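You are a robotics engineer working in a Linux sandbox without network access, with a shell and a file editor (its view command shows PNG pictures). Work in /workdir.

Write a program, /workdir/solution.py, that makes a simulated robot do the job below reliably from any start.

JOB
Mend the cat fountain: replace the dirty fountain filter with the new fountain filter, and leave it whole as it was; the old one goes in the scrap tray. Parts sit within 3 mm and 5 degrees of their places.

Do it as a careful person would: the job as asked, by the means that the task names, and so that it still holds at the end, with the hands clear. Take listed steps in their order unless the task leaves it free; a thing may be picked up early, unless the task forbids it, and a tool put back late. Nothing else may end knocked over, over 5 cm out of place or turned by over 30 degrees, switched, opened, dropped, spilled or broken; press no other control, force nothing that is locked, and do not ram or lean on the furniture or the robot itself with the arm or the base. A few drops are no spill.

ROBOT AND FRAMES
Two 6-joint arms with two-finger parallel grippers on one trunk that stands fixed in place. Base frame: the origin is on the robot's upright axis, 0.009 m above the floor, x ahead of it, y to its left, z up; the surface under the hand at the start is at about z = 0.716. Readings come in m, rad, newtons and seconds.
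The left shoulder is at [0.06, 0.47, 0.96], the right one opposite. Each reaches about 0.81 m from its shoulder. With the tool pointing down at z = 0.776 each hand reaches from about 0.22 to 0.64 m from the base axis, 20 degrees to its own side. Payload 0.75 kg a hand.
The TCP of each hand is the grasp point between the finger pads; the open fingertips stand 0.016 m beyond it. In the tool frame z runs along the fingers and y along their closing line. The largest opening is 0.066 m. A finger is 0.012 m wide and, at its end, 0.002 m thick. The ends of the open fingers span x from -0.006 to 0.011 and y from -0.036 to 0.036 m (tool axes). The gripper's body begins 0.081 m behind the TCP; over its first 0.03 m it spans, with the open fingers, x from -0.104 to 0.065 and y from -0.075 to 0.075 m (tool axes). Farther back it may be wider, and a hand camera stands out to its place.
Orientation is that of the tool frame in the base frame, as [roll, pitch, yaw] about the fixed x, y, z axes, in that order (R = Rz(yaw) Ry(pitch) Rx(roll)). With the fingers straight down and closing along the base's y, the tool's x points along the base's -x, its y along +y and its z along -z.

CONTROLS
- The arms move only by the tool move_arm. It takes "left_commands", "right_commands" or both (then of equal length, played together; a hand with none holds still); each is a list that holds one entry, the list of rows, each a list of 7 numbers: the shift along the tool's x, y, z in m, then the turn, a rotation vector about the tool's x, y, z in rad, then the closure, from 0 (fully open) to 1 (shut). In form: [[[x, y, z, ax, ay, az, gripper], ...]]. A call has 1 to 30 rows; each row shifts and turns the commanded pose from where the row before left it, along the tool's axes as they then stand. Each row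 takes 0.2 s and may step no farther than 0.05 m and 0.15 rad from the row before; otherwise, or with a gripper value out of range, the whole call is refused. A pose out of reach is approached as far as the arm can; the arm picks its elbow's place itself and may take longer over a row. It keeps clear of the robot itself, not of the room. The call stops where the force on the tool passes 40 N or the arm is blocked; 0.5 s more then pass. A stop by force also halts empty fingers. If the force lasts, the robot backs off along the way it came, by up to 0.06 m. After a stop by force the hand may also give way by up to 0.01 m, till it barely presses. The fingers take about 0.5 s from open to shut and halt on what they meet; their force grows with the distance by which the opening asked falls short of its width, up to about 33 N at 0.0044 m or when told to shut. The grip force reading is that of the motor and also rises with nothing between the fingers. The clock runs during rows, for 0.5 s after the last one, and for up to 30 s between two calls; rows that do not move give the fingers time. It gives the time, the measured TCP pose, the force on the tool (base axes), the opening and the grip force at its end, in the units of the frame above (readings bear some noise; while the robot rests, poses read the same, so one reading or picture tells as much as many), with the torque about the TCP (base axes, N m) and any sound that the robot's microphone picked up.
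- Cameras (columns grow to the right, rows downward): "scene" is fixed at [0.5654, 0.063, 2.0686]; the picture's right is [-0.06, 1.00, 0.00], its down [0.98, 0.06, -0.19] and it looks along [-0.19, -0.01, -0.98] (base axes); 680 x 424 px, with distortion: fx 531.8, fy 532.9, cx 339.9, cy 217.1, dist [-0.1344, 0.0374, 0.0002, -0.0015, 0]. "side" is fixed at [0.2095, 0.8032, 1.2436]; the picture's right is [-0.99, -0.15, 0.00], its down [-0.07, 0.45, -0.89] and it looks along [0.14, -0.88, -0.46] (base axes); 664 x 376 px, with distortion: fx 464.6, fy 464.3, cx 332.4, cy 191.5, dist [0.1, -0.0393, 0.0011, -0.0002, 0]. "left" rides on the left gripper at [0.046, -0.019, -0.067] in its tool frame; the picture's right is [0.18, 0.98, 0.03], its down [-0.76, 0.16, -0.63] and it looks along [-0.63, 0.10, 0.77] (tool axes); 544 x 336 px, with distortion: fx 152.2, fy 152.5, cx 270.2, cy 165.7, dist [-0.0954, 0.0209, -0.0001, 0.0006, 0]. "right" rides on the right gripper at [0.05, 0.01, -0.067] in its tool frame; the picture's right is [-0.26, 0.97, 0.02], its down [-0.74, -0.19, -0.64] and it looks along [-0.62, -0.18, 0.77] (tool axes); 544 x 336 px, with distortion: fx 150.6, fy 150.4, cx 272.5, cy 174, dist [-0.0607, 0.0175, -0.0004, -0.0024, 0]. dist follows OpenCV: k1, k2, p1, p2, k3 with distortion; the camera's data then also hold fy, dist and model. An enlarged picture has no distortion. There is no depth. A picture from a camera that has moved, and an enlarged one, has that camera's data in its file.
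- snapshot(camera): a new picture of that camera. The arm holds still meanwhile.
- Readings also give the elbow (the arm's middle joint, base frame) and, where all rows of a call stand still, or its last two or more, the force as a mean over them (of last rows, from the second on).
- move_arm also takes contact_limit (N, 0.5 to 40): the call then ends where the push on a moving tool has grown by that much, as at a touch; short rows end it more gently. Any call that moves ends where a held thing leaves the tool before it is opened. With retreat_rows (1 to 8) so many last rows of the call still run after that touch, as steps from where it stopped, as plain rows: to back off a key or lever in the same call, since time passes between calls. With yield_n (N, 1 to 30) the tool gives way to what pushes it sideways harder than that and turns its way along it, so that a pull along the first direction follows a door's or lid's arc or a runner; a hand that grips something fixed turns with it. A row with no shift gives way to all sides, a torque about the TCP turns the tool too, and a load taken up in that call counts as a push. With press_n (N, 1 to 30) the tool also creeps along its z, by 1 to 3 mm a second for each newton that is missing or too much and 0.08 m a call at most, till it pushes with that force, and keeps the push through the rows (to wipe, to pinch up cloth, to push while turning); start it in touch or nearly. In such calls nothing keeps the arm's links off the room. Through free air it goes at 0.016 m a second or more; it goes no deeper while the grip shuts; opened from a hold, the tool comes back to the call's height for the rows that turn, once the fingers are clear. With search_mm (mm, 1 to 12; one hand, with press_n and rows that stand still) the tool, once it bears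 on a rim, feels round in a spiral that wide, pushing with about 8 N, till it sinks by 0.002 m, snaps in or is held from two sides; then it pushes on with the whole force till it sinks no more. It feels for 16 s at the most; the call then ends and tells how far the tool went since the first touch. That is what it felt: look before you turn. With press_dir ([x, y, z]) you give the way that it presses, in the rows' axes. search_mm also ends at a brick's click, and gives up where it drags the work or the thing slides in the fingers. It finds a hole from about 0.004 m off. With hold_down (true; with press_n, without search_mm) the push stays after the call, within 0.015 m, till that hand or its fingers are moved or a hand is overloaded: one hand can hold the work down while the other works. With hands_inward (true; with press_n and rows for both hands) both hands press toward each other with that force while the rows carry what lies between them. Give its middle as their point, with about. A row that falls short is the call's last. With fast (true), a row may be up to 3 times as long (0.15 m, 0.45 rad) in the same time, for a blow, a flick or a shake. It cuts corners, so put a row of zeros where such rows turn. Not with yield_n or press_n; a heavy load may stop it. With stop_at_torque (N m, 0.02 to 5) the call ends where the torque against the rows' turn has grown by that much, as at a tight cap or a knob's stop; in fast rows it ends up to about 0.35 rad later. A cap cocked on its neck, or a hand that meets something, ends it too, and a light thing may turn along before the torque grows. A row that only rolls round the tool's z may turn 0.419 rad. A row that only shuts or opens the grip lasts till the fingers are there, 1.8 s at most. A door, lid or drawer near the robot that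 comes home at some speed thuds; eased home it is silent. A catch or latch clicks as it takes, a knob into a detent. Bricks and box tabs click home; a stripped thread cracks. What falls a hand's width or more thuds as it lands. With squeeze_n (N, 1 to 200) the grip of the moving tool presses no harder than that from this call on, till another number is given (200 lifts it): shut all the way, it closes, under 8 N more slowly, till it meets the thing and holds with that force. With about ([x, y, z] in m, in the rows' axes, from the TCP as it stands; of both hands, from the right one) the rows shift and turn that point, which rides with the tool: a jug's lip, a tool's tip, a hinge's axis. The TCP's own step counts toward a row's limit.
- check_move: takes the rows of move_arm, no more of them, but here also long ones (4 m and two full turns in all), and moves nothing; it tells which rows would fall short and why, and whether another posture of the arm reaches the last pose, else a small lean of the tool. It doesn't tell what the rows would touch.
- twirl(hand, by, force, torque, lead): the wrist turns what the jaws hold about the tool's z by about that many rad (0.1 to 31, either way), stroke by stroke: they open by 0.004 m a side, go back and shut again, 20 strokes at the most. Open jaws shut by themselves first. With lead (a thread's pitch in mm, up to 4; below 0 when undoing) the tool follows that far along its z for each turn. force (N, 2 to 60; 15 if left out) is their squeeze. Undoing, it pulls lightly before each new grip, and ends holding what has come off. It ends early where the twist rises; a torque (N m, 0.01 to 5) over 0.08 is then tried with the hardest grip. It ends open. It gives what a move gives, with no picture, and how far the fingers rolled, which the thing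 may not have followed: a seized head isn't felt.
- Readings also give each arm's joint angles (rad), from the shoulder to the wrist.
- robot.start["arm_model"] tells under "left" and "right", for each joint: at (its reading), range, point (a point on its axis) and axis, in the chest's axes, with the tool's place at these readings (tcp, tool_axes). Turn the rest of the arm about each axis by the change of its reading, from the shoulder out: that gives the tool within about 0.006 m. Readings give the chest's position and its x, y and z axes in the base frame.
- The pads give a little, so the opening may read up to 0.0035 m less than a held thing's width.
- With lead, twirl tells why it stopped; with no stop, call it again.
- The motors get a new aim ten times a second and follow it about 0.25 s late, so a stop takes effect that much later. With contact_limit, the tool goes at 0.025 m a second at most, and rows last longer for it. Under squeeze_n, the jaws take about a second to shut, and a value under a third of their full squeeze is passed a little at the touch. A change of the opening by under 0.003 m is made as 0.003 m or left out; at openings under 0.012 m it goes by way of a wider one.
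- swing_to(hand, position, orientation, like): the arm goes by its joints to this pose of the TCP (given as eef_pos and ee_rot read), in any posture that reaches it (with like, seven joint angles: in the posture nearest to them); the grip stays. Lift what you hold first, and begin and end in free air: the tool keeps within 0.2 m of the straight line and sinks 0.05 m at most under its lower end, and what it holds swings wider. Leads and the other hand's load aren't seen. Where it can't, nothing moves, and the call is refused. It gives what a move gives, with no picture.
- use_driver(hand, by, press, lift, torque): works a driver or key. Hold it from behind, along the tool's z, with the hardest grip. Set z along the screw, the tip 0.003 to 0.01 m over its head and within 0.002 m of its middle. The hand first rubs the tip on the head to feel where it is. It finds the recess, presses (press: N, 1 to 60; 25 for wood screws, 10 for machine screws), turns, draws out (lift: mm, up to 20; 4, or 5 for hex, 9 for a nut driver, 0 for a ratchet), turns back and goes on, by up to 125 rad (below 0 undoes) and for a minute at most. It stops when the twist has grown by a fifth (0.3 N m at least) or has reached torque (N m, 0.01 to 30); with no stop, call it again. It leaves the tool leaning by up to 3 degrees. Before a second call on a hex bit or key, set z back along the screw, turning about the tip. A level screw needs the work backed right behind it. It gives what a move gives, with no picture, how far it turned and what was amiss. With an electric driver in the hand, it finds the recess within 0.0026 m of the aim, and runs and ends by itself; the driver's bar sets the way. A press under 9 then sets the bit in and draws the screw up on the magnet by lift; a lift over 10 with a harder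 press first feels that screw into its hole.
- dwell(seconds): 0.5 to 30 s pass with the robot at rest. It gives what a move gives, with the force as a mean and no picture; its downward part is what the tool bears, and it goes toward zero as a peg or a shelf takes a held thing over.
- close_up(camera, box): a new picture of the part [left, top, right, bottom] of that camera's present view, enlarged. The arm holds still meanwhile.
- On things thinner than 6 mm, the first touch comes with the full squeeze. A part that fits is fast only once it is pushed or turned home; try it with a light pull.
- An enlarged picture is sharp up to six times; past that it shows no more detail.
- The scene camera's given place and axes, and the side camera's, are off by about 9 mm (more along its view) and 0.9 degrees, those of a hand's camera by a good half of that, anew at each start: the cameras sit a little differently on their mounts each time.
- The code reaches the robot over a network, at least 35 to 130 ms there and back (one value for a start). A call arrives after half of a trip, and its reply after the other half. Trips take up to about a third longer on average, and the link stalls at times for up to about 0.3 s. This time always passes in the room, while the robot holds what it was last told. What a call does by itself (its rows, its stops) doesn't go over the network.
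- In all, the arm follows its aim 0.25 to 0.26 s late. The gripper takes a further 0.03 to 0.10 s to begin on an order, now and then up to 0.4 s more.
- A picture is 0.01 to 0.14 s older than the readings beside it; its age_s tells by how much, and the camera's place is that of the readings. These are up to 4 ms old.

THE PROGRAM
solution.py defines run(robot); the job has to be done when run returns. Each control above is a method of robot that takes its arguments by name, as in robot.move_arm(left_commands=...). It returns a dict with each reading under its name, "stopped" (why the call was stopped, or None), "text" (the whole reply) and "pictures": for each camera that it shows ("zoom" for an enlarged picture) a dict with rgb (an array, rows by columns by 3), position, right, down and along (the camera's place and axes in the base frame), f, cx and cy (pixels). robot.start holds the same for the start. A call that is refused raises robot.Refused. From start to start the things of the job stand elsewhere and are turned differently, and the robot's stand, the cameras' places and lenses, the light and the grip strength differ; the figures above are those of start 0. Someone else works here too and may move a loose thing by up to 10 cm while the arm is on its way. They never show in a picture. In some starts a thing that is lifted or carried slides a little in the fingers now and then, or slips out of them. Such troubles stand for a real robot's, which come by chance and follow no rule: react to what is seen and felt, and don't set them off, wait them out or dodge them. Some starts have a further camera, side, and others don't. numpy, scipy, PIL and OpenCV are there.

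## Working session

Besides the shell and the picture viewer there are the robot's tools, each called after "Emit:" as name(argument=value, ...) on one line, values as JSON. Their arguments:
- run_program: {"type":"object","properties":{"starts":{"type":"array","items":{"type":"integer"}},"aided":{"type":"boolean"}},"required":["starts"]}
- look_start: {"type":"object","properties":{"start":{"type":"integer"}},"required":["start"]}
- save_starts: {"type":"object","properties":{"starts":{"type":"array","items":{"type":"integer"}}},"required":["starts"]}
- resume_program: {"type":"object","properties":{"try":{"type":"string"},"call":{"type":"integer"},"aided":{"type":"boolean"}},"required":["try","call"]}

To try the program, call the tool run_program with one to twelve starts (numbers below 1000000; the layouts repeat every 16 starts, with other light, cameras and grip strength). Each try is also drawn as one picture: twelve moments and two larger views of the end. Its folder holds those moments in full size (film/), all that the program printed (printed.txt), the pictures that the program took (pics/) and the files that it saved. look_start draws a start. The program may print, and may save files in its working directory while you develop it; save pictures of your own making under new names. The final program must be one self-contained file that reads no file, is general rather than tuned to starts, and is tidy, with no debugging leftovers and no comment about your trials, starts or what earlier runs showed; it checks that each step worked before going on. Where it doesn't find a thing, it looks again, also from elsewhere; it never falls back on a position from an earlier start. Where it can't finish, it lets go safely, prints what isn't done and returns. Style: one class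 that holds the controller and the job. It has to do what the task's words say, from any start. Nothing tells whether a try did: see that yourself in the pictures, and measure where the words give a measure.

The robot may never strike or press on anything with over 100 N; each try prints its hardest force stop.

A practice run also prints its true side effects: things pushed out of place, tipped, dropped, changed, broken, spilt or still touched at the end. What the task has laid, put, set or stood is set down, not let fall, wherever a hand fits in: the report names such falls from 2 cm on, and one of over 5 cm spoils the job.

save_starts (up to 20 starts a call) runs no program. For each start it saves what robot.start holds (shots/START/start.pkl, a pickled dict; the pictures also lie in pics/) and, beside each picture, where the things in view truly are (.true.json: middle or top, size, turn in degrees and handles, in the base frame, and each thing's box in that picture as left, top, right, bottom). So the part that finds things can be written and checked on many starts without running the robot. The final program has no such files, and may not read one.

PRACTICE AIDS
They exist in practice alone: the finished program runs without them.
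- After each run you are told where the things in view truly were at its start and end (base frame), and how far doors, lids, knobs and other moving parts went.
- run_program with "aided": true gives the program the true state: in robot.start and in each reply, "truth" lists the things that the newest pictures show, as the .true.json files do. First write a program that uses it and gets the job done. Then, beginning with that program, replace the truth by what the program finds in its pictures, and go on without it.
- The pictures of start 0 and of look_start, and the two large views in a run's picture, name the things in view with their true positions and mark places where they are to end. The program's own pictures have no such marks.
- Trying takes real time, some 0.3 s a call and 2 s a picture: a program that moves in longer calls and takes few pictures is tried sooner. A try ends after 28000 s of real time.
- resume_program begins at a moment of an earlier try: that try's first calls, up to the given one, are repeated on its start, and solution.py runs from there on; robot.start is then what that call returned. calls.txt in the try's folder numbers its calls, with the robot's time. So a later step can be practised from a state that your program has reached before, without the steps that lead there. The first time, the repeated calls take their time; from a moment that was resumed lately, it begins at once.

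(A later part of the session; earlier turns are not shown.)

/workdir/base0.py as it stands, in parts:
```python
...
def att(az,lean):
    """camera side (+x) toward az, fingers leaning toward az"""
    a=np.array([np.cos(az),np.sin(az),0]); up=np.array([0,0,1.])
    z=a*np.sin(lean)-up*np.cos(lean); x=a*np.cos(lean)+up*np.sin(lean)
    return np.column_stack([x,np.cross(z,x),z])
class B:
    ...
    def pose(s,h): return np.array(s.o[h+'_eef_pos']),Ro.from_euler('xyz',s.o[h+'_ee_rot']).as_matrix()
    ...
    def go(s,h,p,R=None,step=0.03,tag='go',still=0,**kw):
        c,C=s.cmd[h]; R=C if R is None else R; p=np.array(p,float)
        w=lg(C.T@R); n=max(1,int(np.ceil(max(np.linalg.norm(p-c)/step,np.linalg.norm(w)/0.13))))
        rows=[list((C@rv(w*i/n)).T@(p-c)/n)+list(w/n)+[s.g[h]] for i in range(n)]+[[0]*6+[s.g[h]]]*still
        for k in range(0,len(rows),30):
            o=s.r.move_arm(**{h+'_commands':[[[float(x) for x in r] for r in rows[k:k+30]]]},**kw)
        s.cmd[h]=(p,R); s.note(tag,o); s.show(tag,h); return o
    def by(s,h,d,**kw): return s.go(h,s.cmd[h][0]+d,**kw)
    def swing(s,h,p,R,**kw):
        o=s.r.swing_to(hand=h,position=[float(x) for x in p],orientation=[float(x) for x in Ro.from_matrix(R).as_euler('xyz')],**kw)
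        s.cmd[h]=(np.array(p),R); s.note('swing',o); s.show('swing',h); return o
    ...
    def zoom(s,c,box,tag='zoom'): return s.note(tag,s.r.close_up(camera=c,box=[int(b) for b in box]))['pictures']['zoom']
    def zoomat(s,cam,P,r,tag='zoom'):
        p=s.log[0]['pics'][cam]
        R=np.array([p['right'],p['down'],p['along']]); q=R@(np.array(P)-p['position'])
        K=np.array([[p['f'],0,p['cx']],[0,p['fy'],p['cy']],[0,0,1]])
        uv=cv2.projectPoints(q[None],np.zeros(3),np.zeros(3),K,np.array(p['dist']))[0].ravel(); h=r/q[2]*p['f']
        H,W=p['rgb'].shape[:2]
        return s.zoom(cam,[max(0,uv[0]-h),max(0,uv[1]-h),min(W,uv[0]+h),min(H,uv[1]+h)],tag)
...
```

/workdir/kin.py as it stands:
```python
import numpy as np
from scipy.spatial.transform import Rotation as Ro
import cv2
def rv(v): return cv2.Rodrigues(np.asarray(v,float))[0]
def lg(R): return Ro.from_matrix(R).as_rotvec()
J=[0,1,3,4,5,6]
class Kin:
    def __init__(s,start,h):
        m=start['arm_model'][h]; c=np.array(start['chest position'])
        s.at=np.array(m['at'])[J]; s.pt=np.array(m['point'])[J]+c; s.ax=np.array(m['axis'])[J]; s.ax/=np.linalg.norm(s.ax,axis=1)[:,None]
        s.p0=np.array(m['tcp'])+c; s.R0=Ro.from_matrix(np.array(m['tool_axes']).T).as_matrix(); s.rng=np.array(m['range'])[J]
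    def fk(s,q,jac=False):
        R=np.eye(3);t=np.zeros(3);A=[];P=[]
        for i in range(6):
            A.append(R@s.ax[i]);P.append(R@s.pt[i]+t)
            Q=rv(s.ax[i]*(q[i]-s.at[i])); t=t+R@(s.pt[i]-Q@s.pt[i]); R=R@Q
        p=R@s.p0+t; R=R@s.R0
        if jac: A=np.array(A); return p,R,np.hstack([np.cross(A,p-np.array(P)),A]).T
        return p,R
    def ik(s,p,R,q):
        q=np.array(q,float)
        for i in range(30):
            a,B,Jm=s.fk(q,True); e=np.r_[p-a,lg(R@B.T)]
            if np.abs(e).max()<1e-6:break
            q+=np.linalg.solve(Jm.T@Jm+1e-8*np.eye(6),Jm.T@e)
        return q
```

Emit:
run_program(starts=[16,17,18,19,22,23,26,27,28,29,30,31], aided=true)

```text
start 16: the program ran to its end; ended at 7 s after 6 calls; force stops 0; side effects: none; picture: runs/005_start16/film.png
truly, at the start (base frame, m): cat fountain basin middle [0.408, 0.036, 0.77], turned -103.0 degrees; new fountain filter middle [0.35, 0.242, 0.73], turned 140.0 degrees; fountain cover middle [0.408, 0.036, 0.798], turned -103.0 degrees; flower spout middle [0.408, 0.036, 0.828], turned -103.0 degrees; scrap top [0.475, -0.134, 0.72], turned -85.0 degrees; scrap tray middle [0.475, -0.134, 0.731], turned -85.0 degrees; leaflet middle [0.645, 0.035, 0.812], turned -95.0 degrees
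truly, at the end (base frame, m): cat fountain basin middle [0.408, 0.036, 0.77], turned -103.0 degrees; new fountain filter middle [0.35, 0.242, 0.73], turned 140.0 degrees; fountain cover middle [0.408, 0.036, 0.798], turned -103.0 degrees; flower spout middle [0.408, 0.036, 0.828], turned -103.0 degrees; scrap top [0.475, -0.134, 0.72], turned -85.0 degrees

start 17: the program ran to its end; ended at 6 s after 6 calls; force stops 0; side effects: none; picture: runs/005_start17/film.png
truly, at the start (base frame, m): cat fountain basin middle [0.435, -0.15, 0.776], turned -90.0 degrees; new fountain filter middle [0.464, 0.003, 0.736], turned 97.0 degrees; fountain cover middle [0.435, -0.15, 0.805], turned -90.0 degrees; flower spout middle [0.435, -0.15, 0.834], turned -90.0 degrees; scrap top [0.356, -0.328, 0.727], turned -95.0 degrees; scrap tray middle [0.356, -0.328, 0.738], turned -95.0 degrees; leaflet middle [0.646, -0.291, 0.819], turned -87.0 degrees
truly, at the end (base frame, m): cat fountain basin middle [0.435, -0.15, 0.776], turned -90.0 degrees; new fountain filter middle [0.464, 0.003, 0.736], turned 97.0 degrees; fountain cover middle [0.435, -0.15, 0.805], turned -90.0 degrees; flower spout middle [0.435, -0.15, 0.834], turned -90.0 degrees; scrap top [0.356, -0.328, 0.727], turned -95.0 degrees; scrap tray middle [0.356, -0.328, 0.738], turned -95.0 degrees

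start 18: the program ran to its end; ended at 7 s after 6 calls; force stops 0; side effects: none; picture: runs/005_start18/film.png
truly, at the start (base frame, m): cat fountain basin middle [0.442, -0.02, 0.788], turned -72.0 degrees; new fountain filter middle [0.365, 0.173, 0.748], turned 85.0 degrees; fountain cover middle [0.442, -0.02, 0.817], turned -72.0 degrees; flower spout middle [0.442, -0.02, 0.846], turned -72.0 degrees; scrap top [0.519, -0.263, 0.738], turned -102.0 degrees; scrap tray middle [0.519, -0.263, 0.749], turned -102.0 degrees; leaflet middle [0.652, -0.004, 0.83], turned -77.0 degrees
truly, at the end (base frame, m): cat fountain basin middle [0.442, -0.02, 0.788], turned -72.0 degrees; new fountain filter middle [0.365, 0.173, 0.748], turned 85.0 degrees; fountain cover middle [0.442, -0.02, 0.817], turned -72.0 degrees; flower spout middle [0.442, -0.02, 0.846], turned -72.0 degrees; scrap top [0.519, -0.263, 0.738], turned -102.0 degrees

start 19: the program ran to its end; ended at 7 s after 6 calls; force stops 0; side effects: none; picture: runs/005_start19/film.png
truly, at the start (base frame, m): cat fountain basin middle [0.467, -0.057, 0.784], turned -115.0 degrees; new fountain filter middle [0.382, 0.134, 0.744], turned 67.0 degrees; fountain cover middle [0.467, -0.057, 0.813], turned -115.0 degrees; flower spout middle [0.467, -0.057, 0.842], turned -115.0 degrees; scrap top [0.431, -0.239, 0.735], turned -107.0 degrees; scrap tray middle [0.431, -0.239, 0.746], turned -107.0 degrees; leaflet middle [0.678, -0.084, 0.827], turned -103.0 degrees
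truly, at the end (base frame, m): cat fountain basin middle [0.467, -0.057, 0.784], turned -115.0 degrees; new fountain filter middle [0.382, 0.134, 0.744], turned 67.0 degrees; fountain cover middle [0.467, -0.057, 0.813], turned -115.0 degrees; flower spout middle [0.467, -0.057, 0.842], turned -115.0 degrees; scrap top [0.431, -0.239, 0.735], turned -107.0 degrees

start 22: the program ran to its end; ended at 7 s after 6 calls; force stops 0; side effects: none; picture: runs/005_start22/film.png
truly, at the start (base frame, m): cat fountain basin middle [0.377, 0.204, 0.77], turned -74.0 degrees; new fountain filter middle [0.363, 0.378, 0.73], turned -143.0 degrees; fountain cover middle [0.377, 0.204, 0.798], turned -74.0 degrees; flower spout middle [0.377, 0.204, 0.828], turned -74.0 degrees; scrap top [0.447, 0.008, 0.72], turned -88.0 degrees; scrap tray middle [0.447, 0.008, 0.731], turned -88.0 degrees; leaflet middle [0.632, 0.331, 0.812], turned -51.0 degrees; nose cone middle [0.344, 0.676, 0.726], turned -29.0 degrees
truly, at the end (base frame, m): cat fountain basin middle [0.377, 0.204, 0.77], turned -74.0 degrees; new fountain filter middle [0.363, 0.378, 0.73], turned -143.0 degrees; fountain cover middle [0.377, 0.204, 0.798], turned -74.0 degrees; flower spout middle [0.377, 0.204, 0.828], turned -74.0 degrees; scrap top [0.447, 0.008, 0.72], turned -88.0 degrees; nose cone middle [0.344, 0.676, 0.726], turned -29.0 degrees

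start 23: the program ran to its end; ended at 6 s after 6 calls; force stops 0; side effects: none; picture: runs/005_start23/film.png
truly, at the start (base frame, m): cat fountain basin middle [0.365, -0.112, 0.783], turned -85.0 degrees; new fountain filter middle [0.429, 0.06, 0.743], turned -154.0 degrees; fountain cover middle [0.365, -0.112, 0.812], turned -85.0 degrees; flower spout middle [0.365, -0.112, 0.841], turned -85.0 degrees; scrap top [0.365, -0.321, 0.734], turned -111.0 degrees; scrap tray middle [0.365, -0.321, 0.745], turned -111.0 degrees; leaflet middle [0.676, -0.084, 0.826], turned -81.0 degrees; nose cone middle [0.578, 0.285, 0.739], turned -155.0 degrees
truly, at the end (base frame, m): cat fountain basin middle [0.365, -0.112, 0.783], turned -85.0 degrees; new fountain filter middle [0.429, 0.06, 0.743], turned -154.0 degrees; fountain cover middle [0.365, -0.112, 0.812], turned -85.0 degrees; flower spout middle [0.365, -0.112, 0.841], turned -85.0 degrees; scrap top [0.365, -0.321, 0.734], turned -111.0 degrees; scrap tray middle [0.365, -0.321, 0.745], turned -111.0 degrees

start 26: the program ran to its end; ended at 7 s after 6 calls; force stops 0; side effects: none; picture: runs/005_start26/film.png
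truly, at the start (base frame, m): cat fountain basin middle [0.366, -0.008, 0.781], turned -96.0 degrees; new fountain filter middle [0.474, 0.215, 0.741], turned 104.0 degrees; fountain cover middle [0.366, -0.008, 0.809], turned -96.0 degrees; flower spout middle [0.366, -0.008, 0.839], turned -96.0 degrees; scrap top [0.508, -0.2, 0.731], turned -85.0 degrees; scrap tray middle [0.508, -0.2, 0.742], turned -85.0 degrees
truly, at the end (base frame, m): cat fountain basin middle [0.366, -0.008, 0.781], turned -96.0 degrees; new fountain filter middle [0.474, 0.215, 0.741], turned 104.0 degrees; fountain cover middle [0.366, -0.008, 0.809], turned -96.0 degrees; flower spout middle [0.366, -0.008, 0.839], turned -96.0 degrees; scrap top [0.508, -0.2, 0.731], turned -85.0 degrees; nose cone middle [0.52, 0.47, 0.737], turned -61.0 degrees; three-vaned rotor middle [0.516, 0.657, 0.743], turned -48.0 degrees

start 27: the program ran to its end; ended at 7 s after 6 calls; force stops 0; side effects: none; picture: runs/005_start27/film.png
truly, at the start (base frame, m): cat fountain basin middle [0.424, -0.032, 0.774], turned -84.0 degrees; new fountain filter middle [0.379, 0.166, 0.734], turned -17.0 degrees; fountain cover middle [0.424, -0.032, 0.803], turned -84.0 degrees; flower spout middle [0.424, -0.032, 0.832], turned -84.0 degrees; scrap top [0.513, -0.237, 0.724], turned -97.0 degrees; scrap tray middle [0.513, -0.237, 0.735], turned -97.0 degrees; nose cone middle [0.511, 0.415, 0.73], turned -90.0 degrees; leaflet middle [0.723, 0.089, 0.816], turned -55.0 degrees
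truly, at the end (base frame, m): cat fountain basin middle [0.424, -0.032, 0.774], turned -84.0 degrees; new fountain filter middle [0.379, 0.166, 0.734], turned -17.0 degrees; fountain cover middle [0.424, -0.032, 0.803], turned -84.0 degrees; flower spout middle [0.424, -0.032, 0.832], turned -84.0 degrees; scrap top [0.513, -0.237, 0.724], turned -97.0 degrees; three-vaned rotor middle [0.505, 0.643, 0.736], turned -138.0 degrees; nose cone middle [0.511, 0.415, 0.73], turned -90.0 degrees

start 28: the program ran to its end; ended at 7 s after 6 calls; force stops 0; side effects: none; picture: runs/005_start28/film.png
truly, at the start (base frame, m): cat fountain basin middle [0.304, -0.063, 0.77], turned -77.0 degrees; new fountain filter middle [0.507, -0.065, 0.73], turned -120.0 degrees; fountain cover middle [0.304, -0.063, 0.799], turned -77.0 degrees; flower spout middle [0.304, -0.063, 0.828], turned -77.0 degrees; scrap top [0.459, -0.257, 0.721], turned -82.0 degrees; scrap tray middle [0.459, -0.257, 0.732], turned -82.0 degrees; leaflet middle [0.692, -0.138, 0.813], turned -80.0 degrees
truly, at the end (base frame, m): cat fountain basin middle [0.304, -0.063, 0.77], turned -77.0 degrees; new fountain filter middle [0.507, -0.065, 0.73], turned -120.0 degrees; fountain cover middle [0.304, -0.063, 0.799], turned -77.0 degrees; flower spout middle [0.304, -0.063, 0.828], turned -77.0 degrees; scrap top [0.459, -0.257, 0.721], turned -82.0 degrees; nose cone middle [0.51, 0.407, 0.726], turned -71.0 degrees

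start 29: the program ran to its end; ended at 7 s after 6 calls; force stops 0; side effects: none; picture: runs/005_start29/film.png
truly, at the start (base frame, m): cat fountain basin middle [0.359, -0.004, 0.773], turned -86.0 degrees; new fountain filter middle [0.522, 0.189, 0.733], turned 91.0 degrees; fountain cover middle [0.359, -0.004, 0.802], turned -86.0 degrees; flower spout middle [0.359, -0.004, 0.831], turned -86.0 degrees; scrap top [0.424, -0.228, 0.724], turned -112.0 degrees; scrap tray middle [0.424, -0.228, 0.735], turned -112.0 degrees
truly, at the end (base frame, m): cat fountain basin middle [0.359, -0.004, 0.773], turned -86.0 degrees; new fountain filter middle [0.522, 0.189, 0.733], turned 91.0 degrees; fountain cover middle [0.359, -0.004, 0.802], turned -86.0 degrees; flower spout middle [0.359, -0.004, 0.831], turned -86.0 degrees; scrap top [0.424, -0.228, 0.724], turned -112.0 degrees; nose cone middle [0.549, 0.416, 0.729], turned -82.0 degrees

start 30: the program ran to its end; ended at 7 s after 6 calls; force stops 0; side effects: none; picture: runs/005_start30/film.png
truly, at the start (base frame, m): cat fountain basin middle [0.468, -0.108, 0.784], turned -78.0 degrees; new fountain filter middle [0.364, 0.129, 0.744], turned 24.0 degrees; fountain cover middle [0.468, -0.108, 0.813], turned -78.0 degrees; flower spout middle [0.468, -0.108, 0.842], turned -78.0 degrees; scrap top [0.387, -0.267, 0.735], turned -95.0 degrees; scrap tray middle [0.387, -0.267, 0.746], turned -95.0 degrees; leaflet middle [0.709, -0.115, 0.826], turned -110.0 degrees; nose cone middle [0.582, 0.342, 0.74], turned -83.0 degrees
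truly, at the end (base frame, m): cat fountain basin middle [0.468, -0.108, 0.784], turned -78.0 degrees; new fountain filter middle [0.364, 0.129, 0.744], turned 24.0 degrees; fountain cover middle [0.468, -0.108, 0.813], turned -78.0 degrees; flower spout middle [0.468, -0.108, 0.842], turned -78.0 degrees; scrap top [0.387, -0.267, 0.735], turned -95.0 degrees; scrap tray middle [0.387, -0.267, 0.746], turned -95.0 degrees

start 31: the program ran to its end; ended at 7 s after 6 calls; force stops 0; side effects: none; picture: runs/005_start31/film.png
truly, at the start (base frame, m): cat fountain basin middle [0.404, 0.126, 0.772], turned -91.0 degrees; new fountain filter middle [0.389, 0.338, 0.732], turned 47.0 degrees; fountain cover middle [0.404, 0.126, 0.801], turned -91.0 degrees; flower spout middle [0.404, 0.126, 0.83], turned -91.0 degrees; scrap top [0.504, -0.116, 0.722], turned -64.0 degrees; scrap tray middle [0.504, -0.116, 0.733], turned -64.0 degrees
truly, at the end (base frame, m): cat fountain basin middle [0.404, 0.126, 0.772], turned -91.0 degrees; new fountain filter middle [0.389, 0.338, 0.732], turned 47.0 degrees; fountain cover middle [0.404, 0.126, 0.801], turned -91.0 degrees; flower spout middle [0.404, 0.126, 0.83], turned -91.0 degrees; scrap top [0.504, -0.116, 0.722], turned -64.0 degrees; nose cone middle [0.537, 0.555, 0.728], turned -74.0 degrees; three-vaned rotor middle [0.49, 0.72, 0.735], turned -25.0 degrees
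```

```bash
cd /workdir && cat > an2.py <<'EOF'
import pickle,glob,numpy as np,cv2
from scipy.spatial.transform import Rotation as Ro
D=[]
for f in sorted(glob.glob('runs/005_*/log.pkl')):
    L=pickle.load(open(f,'rb'))
    for l in L:
        if l['tag'].startswith('tips'):
            h=l['tag'][5:]; p=dict(l['pics']['zoom']); o=l['o']
            R=Ro.from_euler('xyz',o[h+'_ee_rot']).as_matrix()
            p['Rc']=np.array([p['right'],p['down'],p['along']])@R; p['pc']=R.T@(p['position']-o[h+'_eef_pos']); p['name']=f[9:16]+h
            D.append(p)
pickle.dump(D,open('tips.pkl','wb'))
ims=[]
for p in D[:12]:
    im=p['rgb'][:,:,::-1].copy(); im=(255*(im/255.)**0.7).astype(np.uint8)
    for y in(-.033,.033):
        for x,z in[(0,.016),(0.006,.016),(-0.006,.016),(0,0)]:
            q=p['Rc']@(np.array([x,y,z])-p['pc']); cv2.circle(im,(int(q[0]/q[2]*p['f']+p['cx']),int(q[1]/q[2]*p['f']+p['cy'])),2,(0,0,255) if z else (0,255,0),-1)
    ims.append(cv2.resize(im,(544,333)))
cv2.imwrite('v/a.png',np.vstack([np.hstack(ims[i:i+3]) for i in range(0,12,3)]))
EOF
python3 an2.py
```

```text
(no output)
```

View /workdir/v/a.png

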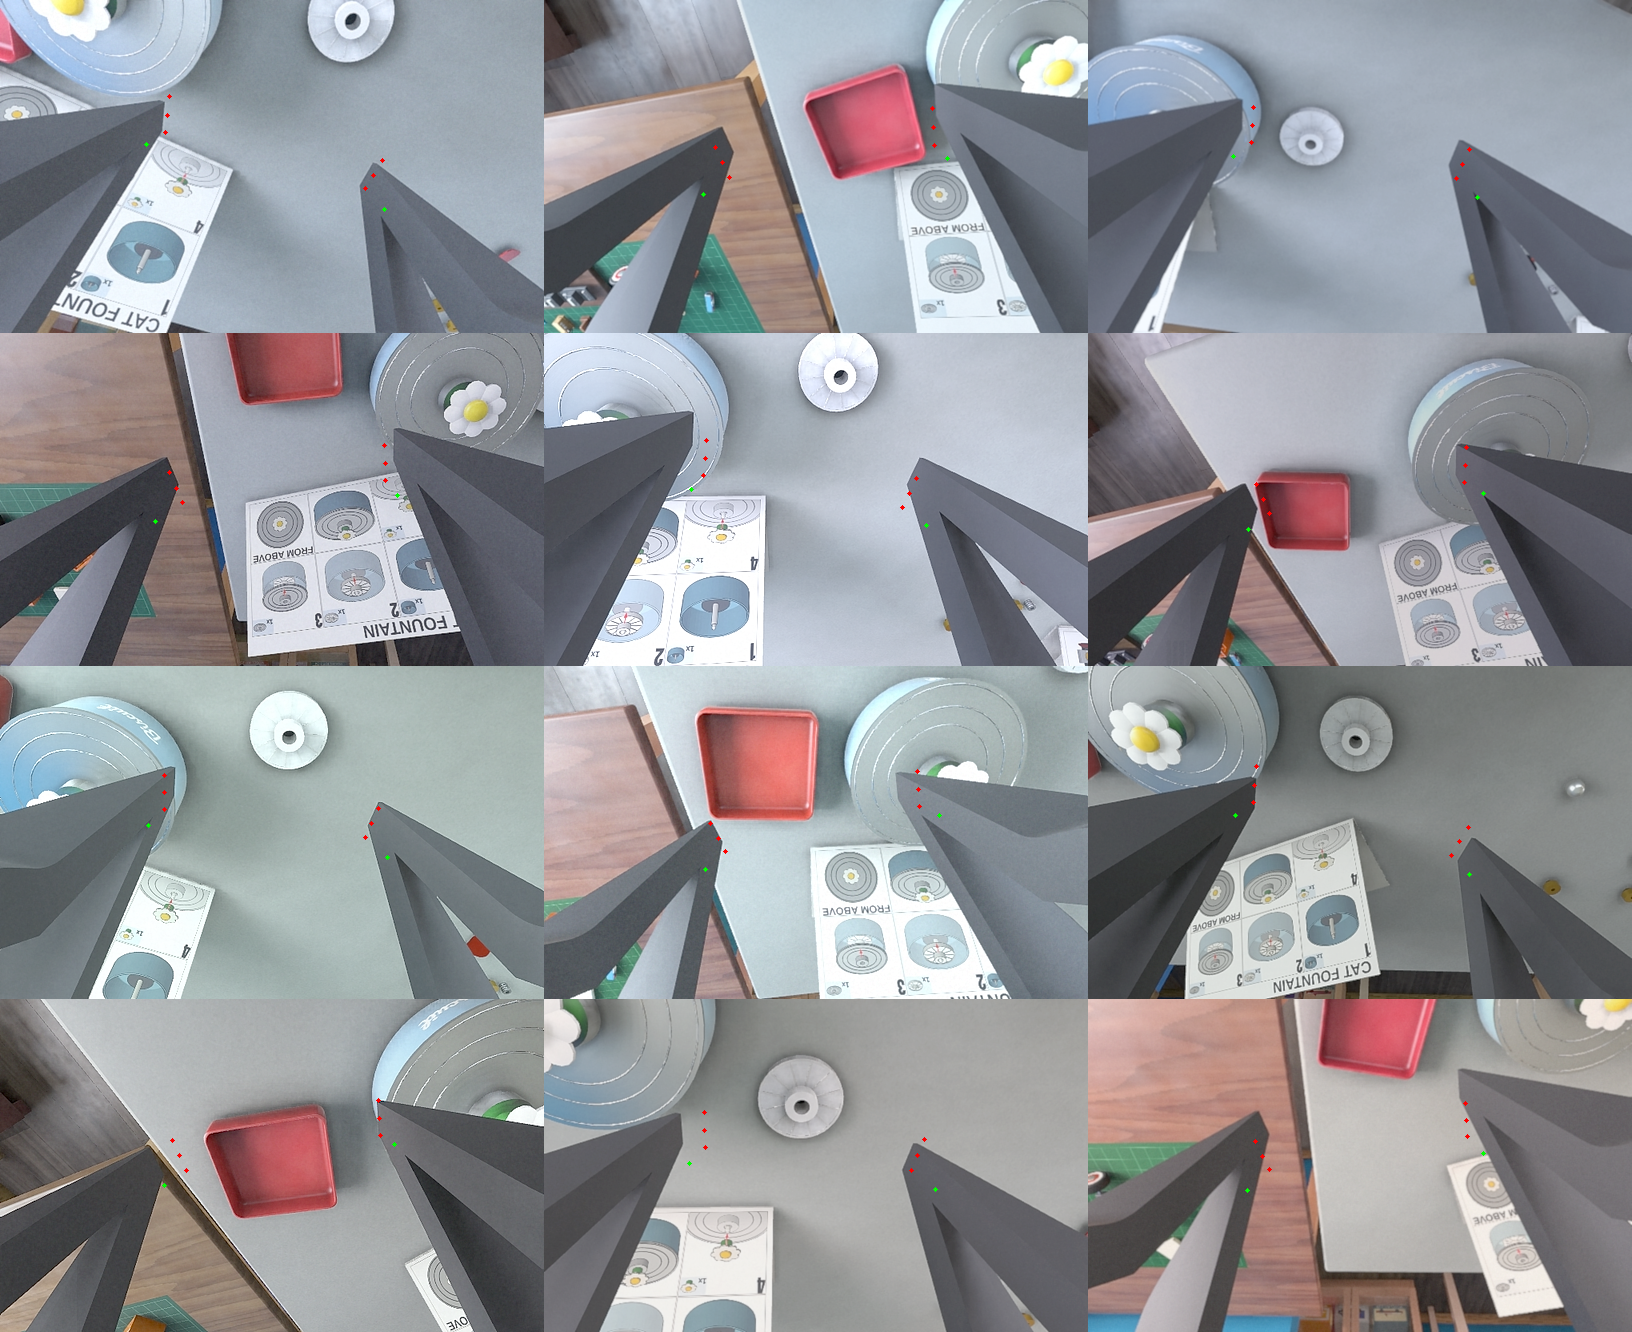

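```bash
cd /workdir && cat > an3.py <<'EOF'
import pickle,numpy as np,cv2
from scipy.optimize import least_squares
from scipy.ndimage import map_coordinates as mc
from kin import rv
np.set_printoptions(precision=2,suppress=True,linewidth=200)
D=pickle.load(open('tips.pkl','rb'))
def proj(p,P,x=np.zeros(6)):
    q=(np.atleast_2d(P)-p['pc']-x[:3])@(p['Rc']@rv(x[3:])).T; return q[:,:2]/q[:,2:]*p['f']+[p['cx'],p['cy']]
def segs(m,sg):
    xa,xb,xi,yo,xo2,yo2,xo=m*1e-3
    S=np.array([[[xo2,yo2,-.008],[xo,yo,.016]],[[xa,.033,.016],[xb,.033,.016]],[[xb,.033,.016],[xi,.033,-.02]]]); return S*[1,sg,1]
p=D[0]
def ld(p,seg,pt,x):
    a,b=proj(p,seg,x); t=(b-a)/np.linalg.norm(b-a); d=np.atleast_2d(pt)-a; return d[:,0]*t[1]-d[:,1]*t[0]
obs={1:[[(544,307),(378,164)],[(374,163),(361,186)],[(361,186),(376,333)]],-1:[[(0,129),(160,101)],[(163,101),(162,134)],[(162,134),(45,315)]]}
def r0(v):
    x=np.r_[v[7:]*1e-3,0,0,0]
    return np.r_[np.concatenate([ld(p,s,o,x) for sg in(1,-1) for s,o in zip(segs(v[:7],sg),obs[sg])]),v[7:]*.3,v[0]-v[6],(v[3]-34.5)]
m=least_squares(r0,[7,-2,-10,34.5,14,45,7,0,0,0]).x; print(m); m=m[:7]
def samples(p,m,x):
    U=[];N=[];I=[]
    for sg in(1,-1):
        for k,s in enumerate(segs(m,sg)):
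            a,b=proj(p,s,x); t=(b-a)/np.linalg.norm(b-a); n=sg*np.array([-t[1],t[0]])
            for u in np.linspace(.08,.92,[25,10,25][k]): U.append(a+(b-a)*u);N.append(n);I.append((sg,k))
    return np.array(U),np.array(N),I
X=[]
for p in D:
    p['g']=np.log(cv2.GaussianBlur(p['rgb'].astype(np.float32).max(2),(0,0),1)+10)
    best=(-9,0)
    for dz in np.arange(-.012,.0121,.002):
        x0=np.r_[p['Rc'][2]*dz,0,0,0]; U0,N,_=samples(p,m,x0)
        Jx=(samples(p,m,x0+np.r_[p['Rc'][0]*1e-3,0,0,0])[0]-U0);Jy=(samples(p,m,x0+np.r_[p['Rc'][1]*1e-3,0,0,0])[0]-U0)
        G=np.mgrid[-12:12.1:.8,-12:12.1:.8].reshape(2,-1).T
        U=U0+G[:,0,None,None]*Jx+G[:,1,None,None]*Jy
        f=lambda V:mc(p['g'],[V[...,1],V[...,0]],order=1,mode='nearest')
        sc=np.clip(f(U+3*N)-f(U-3*N),-.1,.25).mean(1); k=sc.argmax()
        if sc[k]>best[0]: best=(sc[k],x0+np.r_[G[k]@p['Rc'][:2]*1e-3,0,0,0])
    X.append(best[1])
X=np.array(X)
for reach in(6,3,2):
    OB=[]
    for p,x in zip(D,X):
        U,N,I=samples(p,m,x); t=np.arange(-reach,reach+.01,.1); V=U[:,None]+t[:,None]*N[:,None]
        g=np.exp(p['g'])
        f=lambda V:mc(g,[V[...,1],V[...,0]],order=3,mode='nearest')
        d=f(V+.5*N[:,None])-f(V-.5*N[:,None]); k=d.argmax(1); ok=(d.max(1)>4)&(k>0)&(k<len(t)-1)&(U[:,0]>3)&(U[:,0]<540)&(U[:,1]<328)
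        E=V[np.arange(len(U)),k]; OB.append({key:E[[o and i==key for o,i in zip(ok,I)]] for key in set(I)})
    def res(v):
        mm=v[:7]; R=[[(mm[0]-mm[6])*100]]
        for i,p in enumerate(D):
            x=v[7+6*i:13+6*i]*1e-3
            for (sg,k),E in sorted(OB[i].items()): R.append(ld(p,segs(mm,sg)[k],E,x))
            R.append(x[:3]/.003*.3); R.append(x[3:]/.005*.3)
        return np.concatenate(R)
    s=least_squares(res,np.r_[m,X.ravel()*1e3],loss='soft_l1',f_scale=.5,max_nfev=15); m=s.x[:7]; X=s.x[7:].reshape(-1,6)*1e-3
    print(m,np.median(abs(s.fun)))
print((X*1e3).mean(0),(X*1e3).std(0)); print(np.array([p['Rc']@x[:3] for p,x in zip(D,X)]).std(0)*1e3,abs(X).max(0)*1e3)
ims=[]
for p,x in list(zip(D,X)):
    im=p['rgb'][:,:,::-1].copy()
    for u in samples(p,m,x)[0]: cv2.circle(im,(int(u[0]+.5),int(u[1]+.5)),2,(0,0,255),-1)
    ims.append(cv2.resize(im,(272,166),interpolation=cv2.INTER_AREA))
cv2.imwrite('v/a.png',np.vstack([np.hstack(ims[i:i+6]) for i in range(0,24,6)]))
EOF
time python3 an3.py
```

```text
[  3.77  -6.96 -11.64  34.08   7.96  43.42   3.77   0.     1.8   -0.66]
[  5.85  -5.37 -11.43  30.82  11.64  38.45   5.85] 0.17206721717624163
[ 8.14 -1.99 -7.86 34.15 14.39 40.88  8.14] 0.11308723326465264
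[ 8.19 -1.91 -7.82 34.37 14.51 40.52  8.19] 0.09925520859871906
[ 0.06  0.62 -2.6   2.61 -0.48 -0.7 ] [ 3.3   4.62  5.82 33.95 11.48 15.99]
[4.4 3.2 6. ] [ 6.32  9.94 13.54 56.46 27.04 28.82]
real	0m17.497s
user	0m20.342s
sys	0m0.139s
```

View /workdir/v/a.png

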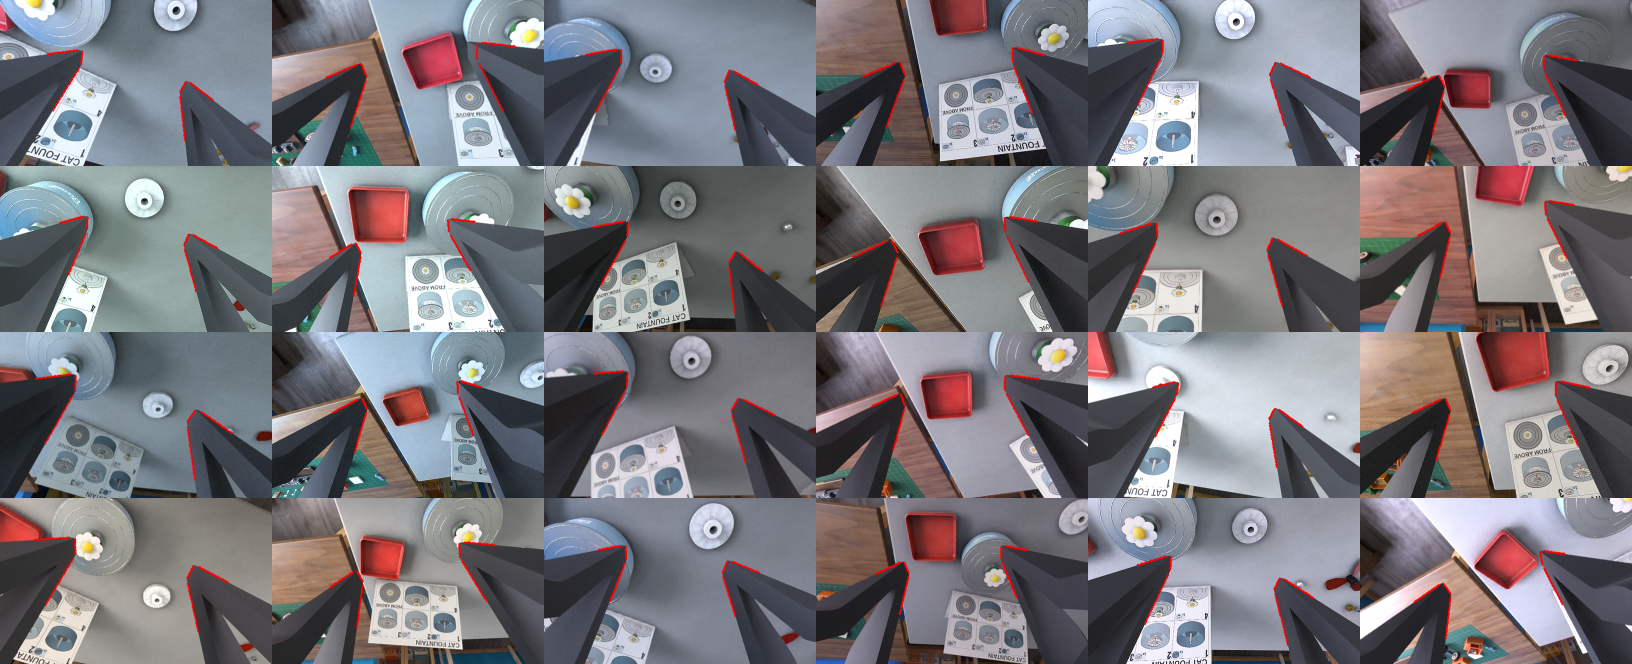

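```bash
cd /workdir && cat >> an3.py <<'EOF'
print('left',X[0::2].mean(0)*1e3,'right',X[1::2].mean(0)*1e3)
S0=segs(m,1)*1e3
def res(v):
    S=v[:18].reshape(3,2,3); R=[(S-S0).ravel()*0.02,(S[[0,2],:,2]-S0[[0,2],:,2]).ravel(),(S[1,:,0]-S0[1,:,0])]
    for i,p in enumerate(D):
        x=v[18+6*i:24+6*i]*1e-3
        for (sg,k),E in sorted(OB[i].items()): R.append(ld(p,S[k]*[1,sg,1]*1e-3,E,x))
    n=sum(map(len,R))
    R.append((v[18:].reshape(-1,6)/[3,3,3,5,5,5]*.3).ravel())
    return np.concatenate(R),n
v=np.r_[S0.ravel(),X.ravel()*1e3]
for it in range(12):
    r,n=res(v); Jm=np.array([(res(v+e*1e-3)[0]-r)/1e-3 for e in np.eye(len(v))]).T
    w=1/(1+(r/.3)**2); w[n:]=1; w[:24]=1
    v-=np.linalg.solve(Jm.T@(Jm*w[:,None]),Jm.T@(w*r))
print(v[:18].reshape(3,6),np.median(abs(r))); X=v[18:].reshape(-1,6)
print('left',X[0::2].mean(0),'right',X[1::2].mean(0),X.std(0))
EOF
time python3 an3.py
```

```text
[  3.77  -6.96 -11.64  34.08   7.96  43.42   3.77   0.     1.8   -0.66]
[  5.85  -5.37 -11.43  30.82  11.64  38.45   5.85] 0.17206721717624163
[ 8.14 -1.99 -7.86 34.15 14.39 40.88  8.14] 0.11308723326465264
[ 8.19 -1.91 -7.82 34.37 14.51 40.52  8.19] 0.09925520859871906
[ 0.06  0.62 -2.6   2.61 -0.48 -0.7 ] [ 3.3   4.62  5.82 33.95 11.48 15.99]
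[4.4 3.2 6. ] [ 6.32  9.94 13.54 56.46 27.04 28.82]
left [ -0.26   4.66  -0.92 -28.84  -4.77 -14.12] right [ 0.38 -3.41 -4.27 34.06  3.82 12.71]
[[ 17.29  35.24  -8.    12.38  25.1   16.  ]
 [  8.19  27.99   5.11  -1.91  27.75   4.63]
 [ 10.19  26.9   16.    -2.66  30.41 -20.  ]] 0.058122191458491956
left [-0.28  2.77  1.6   2.66 -2.    2.22] right [ 0.2  -1.59 -1.48  2.31  2.01 -2.64] [3.22 3.31 5.09 6.22 4.69 7.56]
real	0m24.281s
user	0m28.396s
sys	0m0.111s
```

```bash
cd /workdir && sed -i 's/(S\[1,:,0\]-S0\[1,:,0\])\]/(S[1,:,1:]-S0[1,:,1:]).ravel()*10]/; s/w\[:24\]=1/w[:26]=1/; s/(S-S0).ravel()\*0.02/(S-S0).ravel()*0.005/' an3.py && python3 an3.py | tail -4; cat > an4.py <<'EOF'
import pickle,glob,numpy as np,cv2
ims=[]
for f in sorted(glob.glob('runs/005_*/log.pkl')):
    L=pickle.load(open(f,'rb')); p=[l for l in L if l['tag']=='snap'][0]['pics']['scene']
    X,Y=np.meshgrid(np.arange(0.9,0.05,-.003),np.arange(.65,-.65,-.003),indexing='ij')
    P=np.stack([X,Y,X*0+.725],-1).reshape(-1,3)
    R=np.array([p['right'],p['down'],p['along']]); K=np.array([[p['f'],0,p['cx']],[0,p['fy'],p['cy']],[0,0,1]])
    uv=cv2.projectPoints((P-p['position'])@R.T,np.zeros(3),np.zeros(3),K,p['dist'])[0].reshape(*X.shape,2).astype(np.float32)
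    ims.append(cv2.remap(p['rgb'][:,:,::-1].copy(),uv,None,cv2.INTER_LINEAR))
cv2.imwrite('v/a.png',np.vstack([np.hstack(ims[i:i+4]) for i in range(0,12,4)]))
EOF
python3 an4.py
```

```text
[[ 14.1   44.44  -8.     9.19  34.28  16.  ]
 [-34.18  33.    16.01 -40.75  33.    15.99]
 [ -0.19  32.11  16.   -13.05  35.62 -20.  ]] 0.06917920736183802
left [-0.12  1.26  1.93  2.22 -2.11  1.42] right [ 0.14  0.04 -1.57  2.65  1.95 -1.95] [3.68 2.72 5.67 6.01 4.69 7.3 ]
```

View /workdir/v/a.png

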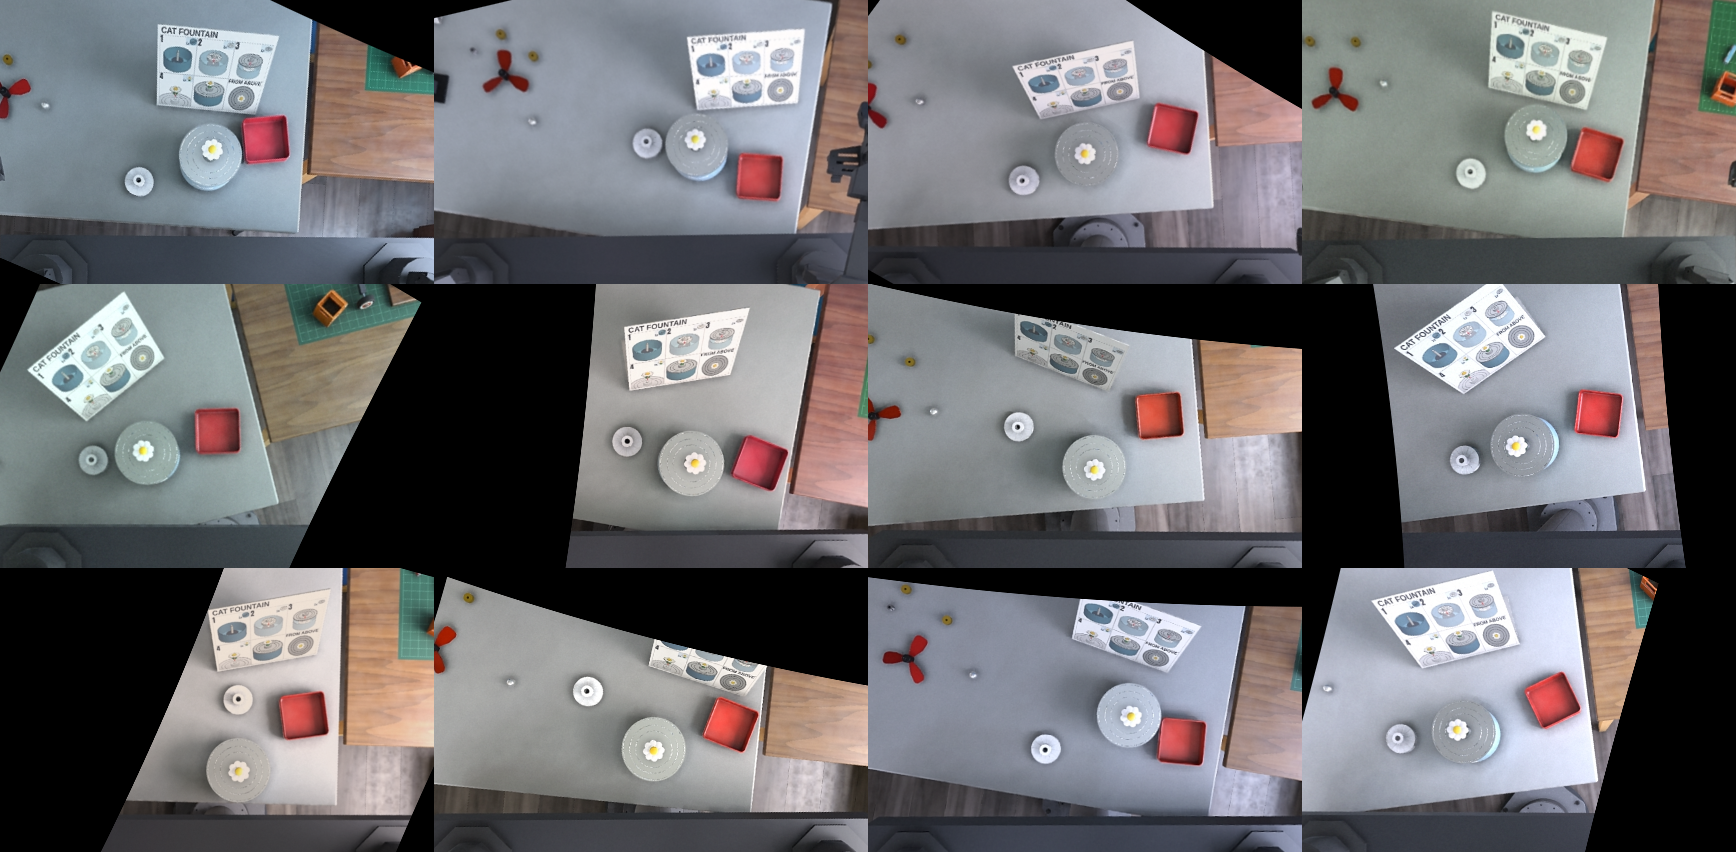

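```bash
cd /workdir && cat > e3.py <<'EOF'
def main(b):
    sh=b.show; b.show=lambda *a:None
    F=np.array(b.T['flower spout']['centre']); z0=b.T['cat fountain basin']['foot_top_z'][0]
    for h,sg in (('left',1),('right',-1)):
        p,R=b.pose(h); b.zoomat(h,p+R@[0,0,0.005],0.045,tag='tips '+h)
    for h,sg in (('left',1),('right',-1)):
        b.go(h,[0.27,0.52*sg,1.06],att(np.pi,0))
    for h,sg in (('left',1),('right',-1)):
        K=Kin(b.log[0]['o'],h); S=np.array([.06,.47*sg]); az=np.arctan2(*(F[:2]-S)[::-1]); rf=np.linalg.norm(F[:2]-S)
        for k,(r,z,lean) in enumerate([(rf,F[2]+.09,30),(.66,.98,35),(.5,.95,15),(.4,.92,25),(.32,.92,0)]):
            P=np.r_[S+r*np.array([np.cos(az),np.sin(az)]),z]; R=att(az+.5*sg,np.radians(lean))
            (b.swing if k==0 else b.go)(h,P,R)
            q=K.ik(P,R,np.array(b.o[h+'_joint angles'])[J])
            for d in (1,-1,1):
                b.go(h,*K.fk(q+d*np.array([.02,.04,-.04,.04,.04,.04])),step=.01,tag=f'lag {h} {k} {d}')
                if k==0: b.zoom(h,[160,60,380,240],tag=f'view {h}')
        b.swing(h,[0.27,0.52*sg,1.06],att(np.pi,0))
    h='left'; b.go(h,[.4,.36,z0+.05]); b.show=sh; b.by(h,[0,0,0])
    o=b.by(h,[0,0,-.06],step=.005,contact_limit=5); print(o['text'][:200])
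    b.cmd[h]=b.pose(h)
    b.by(h,[0,0,0]); b.by(h,[0,0,.08]); b.by(h,[0,0,-.05]); b.by(h,[0,0,-.03]);b.by(h,[0,0,-.01]);b.by(h,[0,0,-.01]);b.by(h,[0,0,0]);b.by(h,[0,0,.1]);b.by(h,[0,0,-.05])
EOF
cat base0.py kin.py e3.py > solution.py
```

```text
(no output)
```

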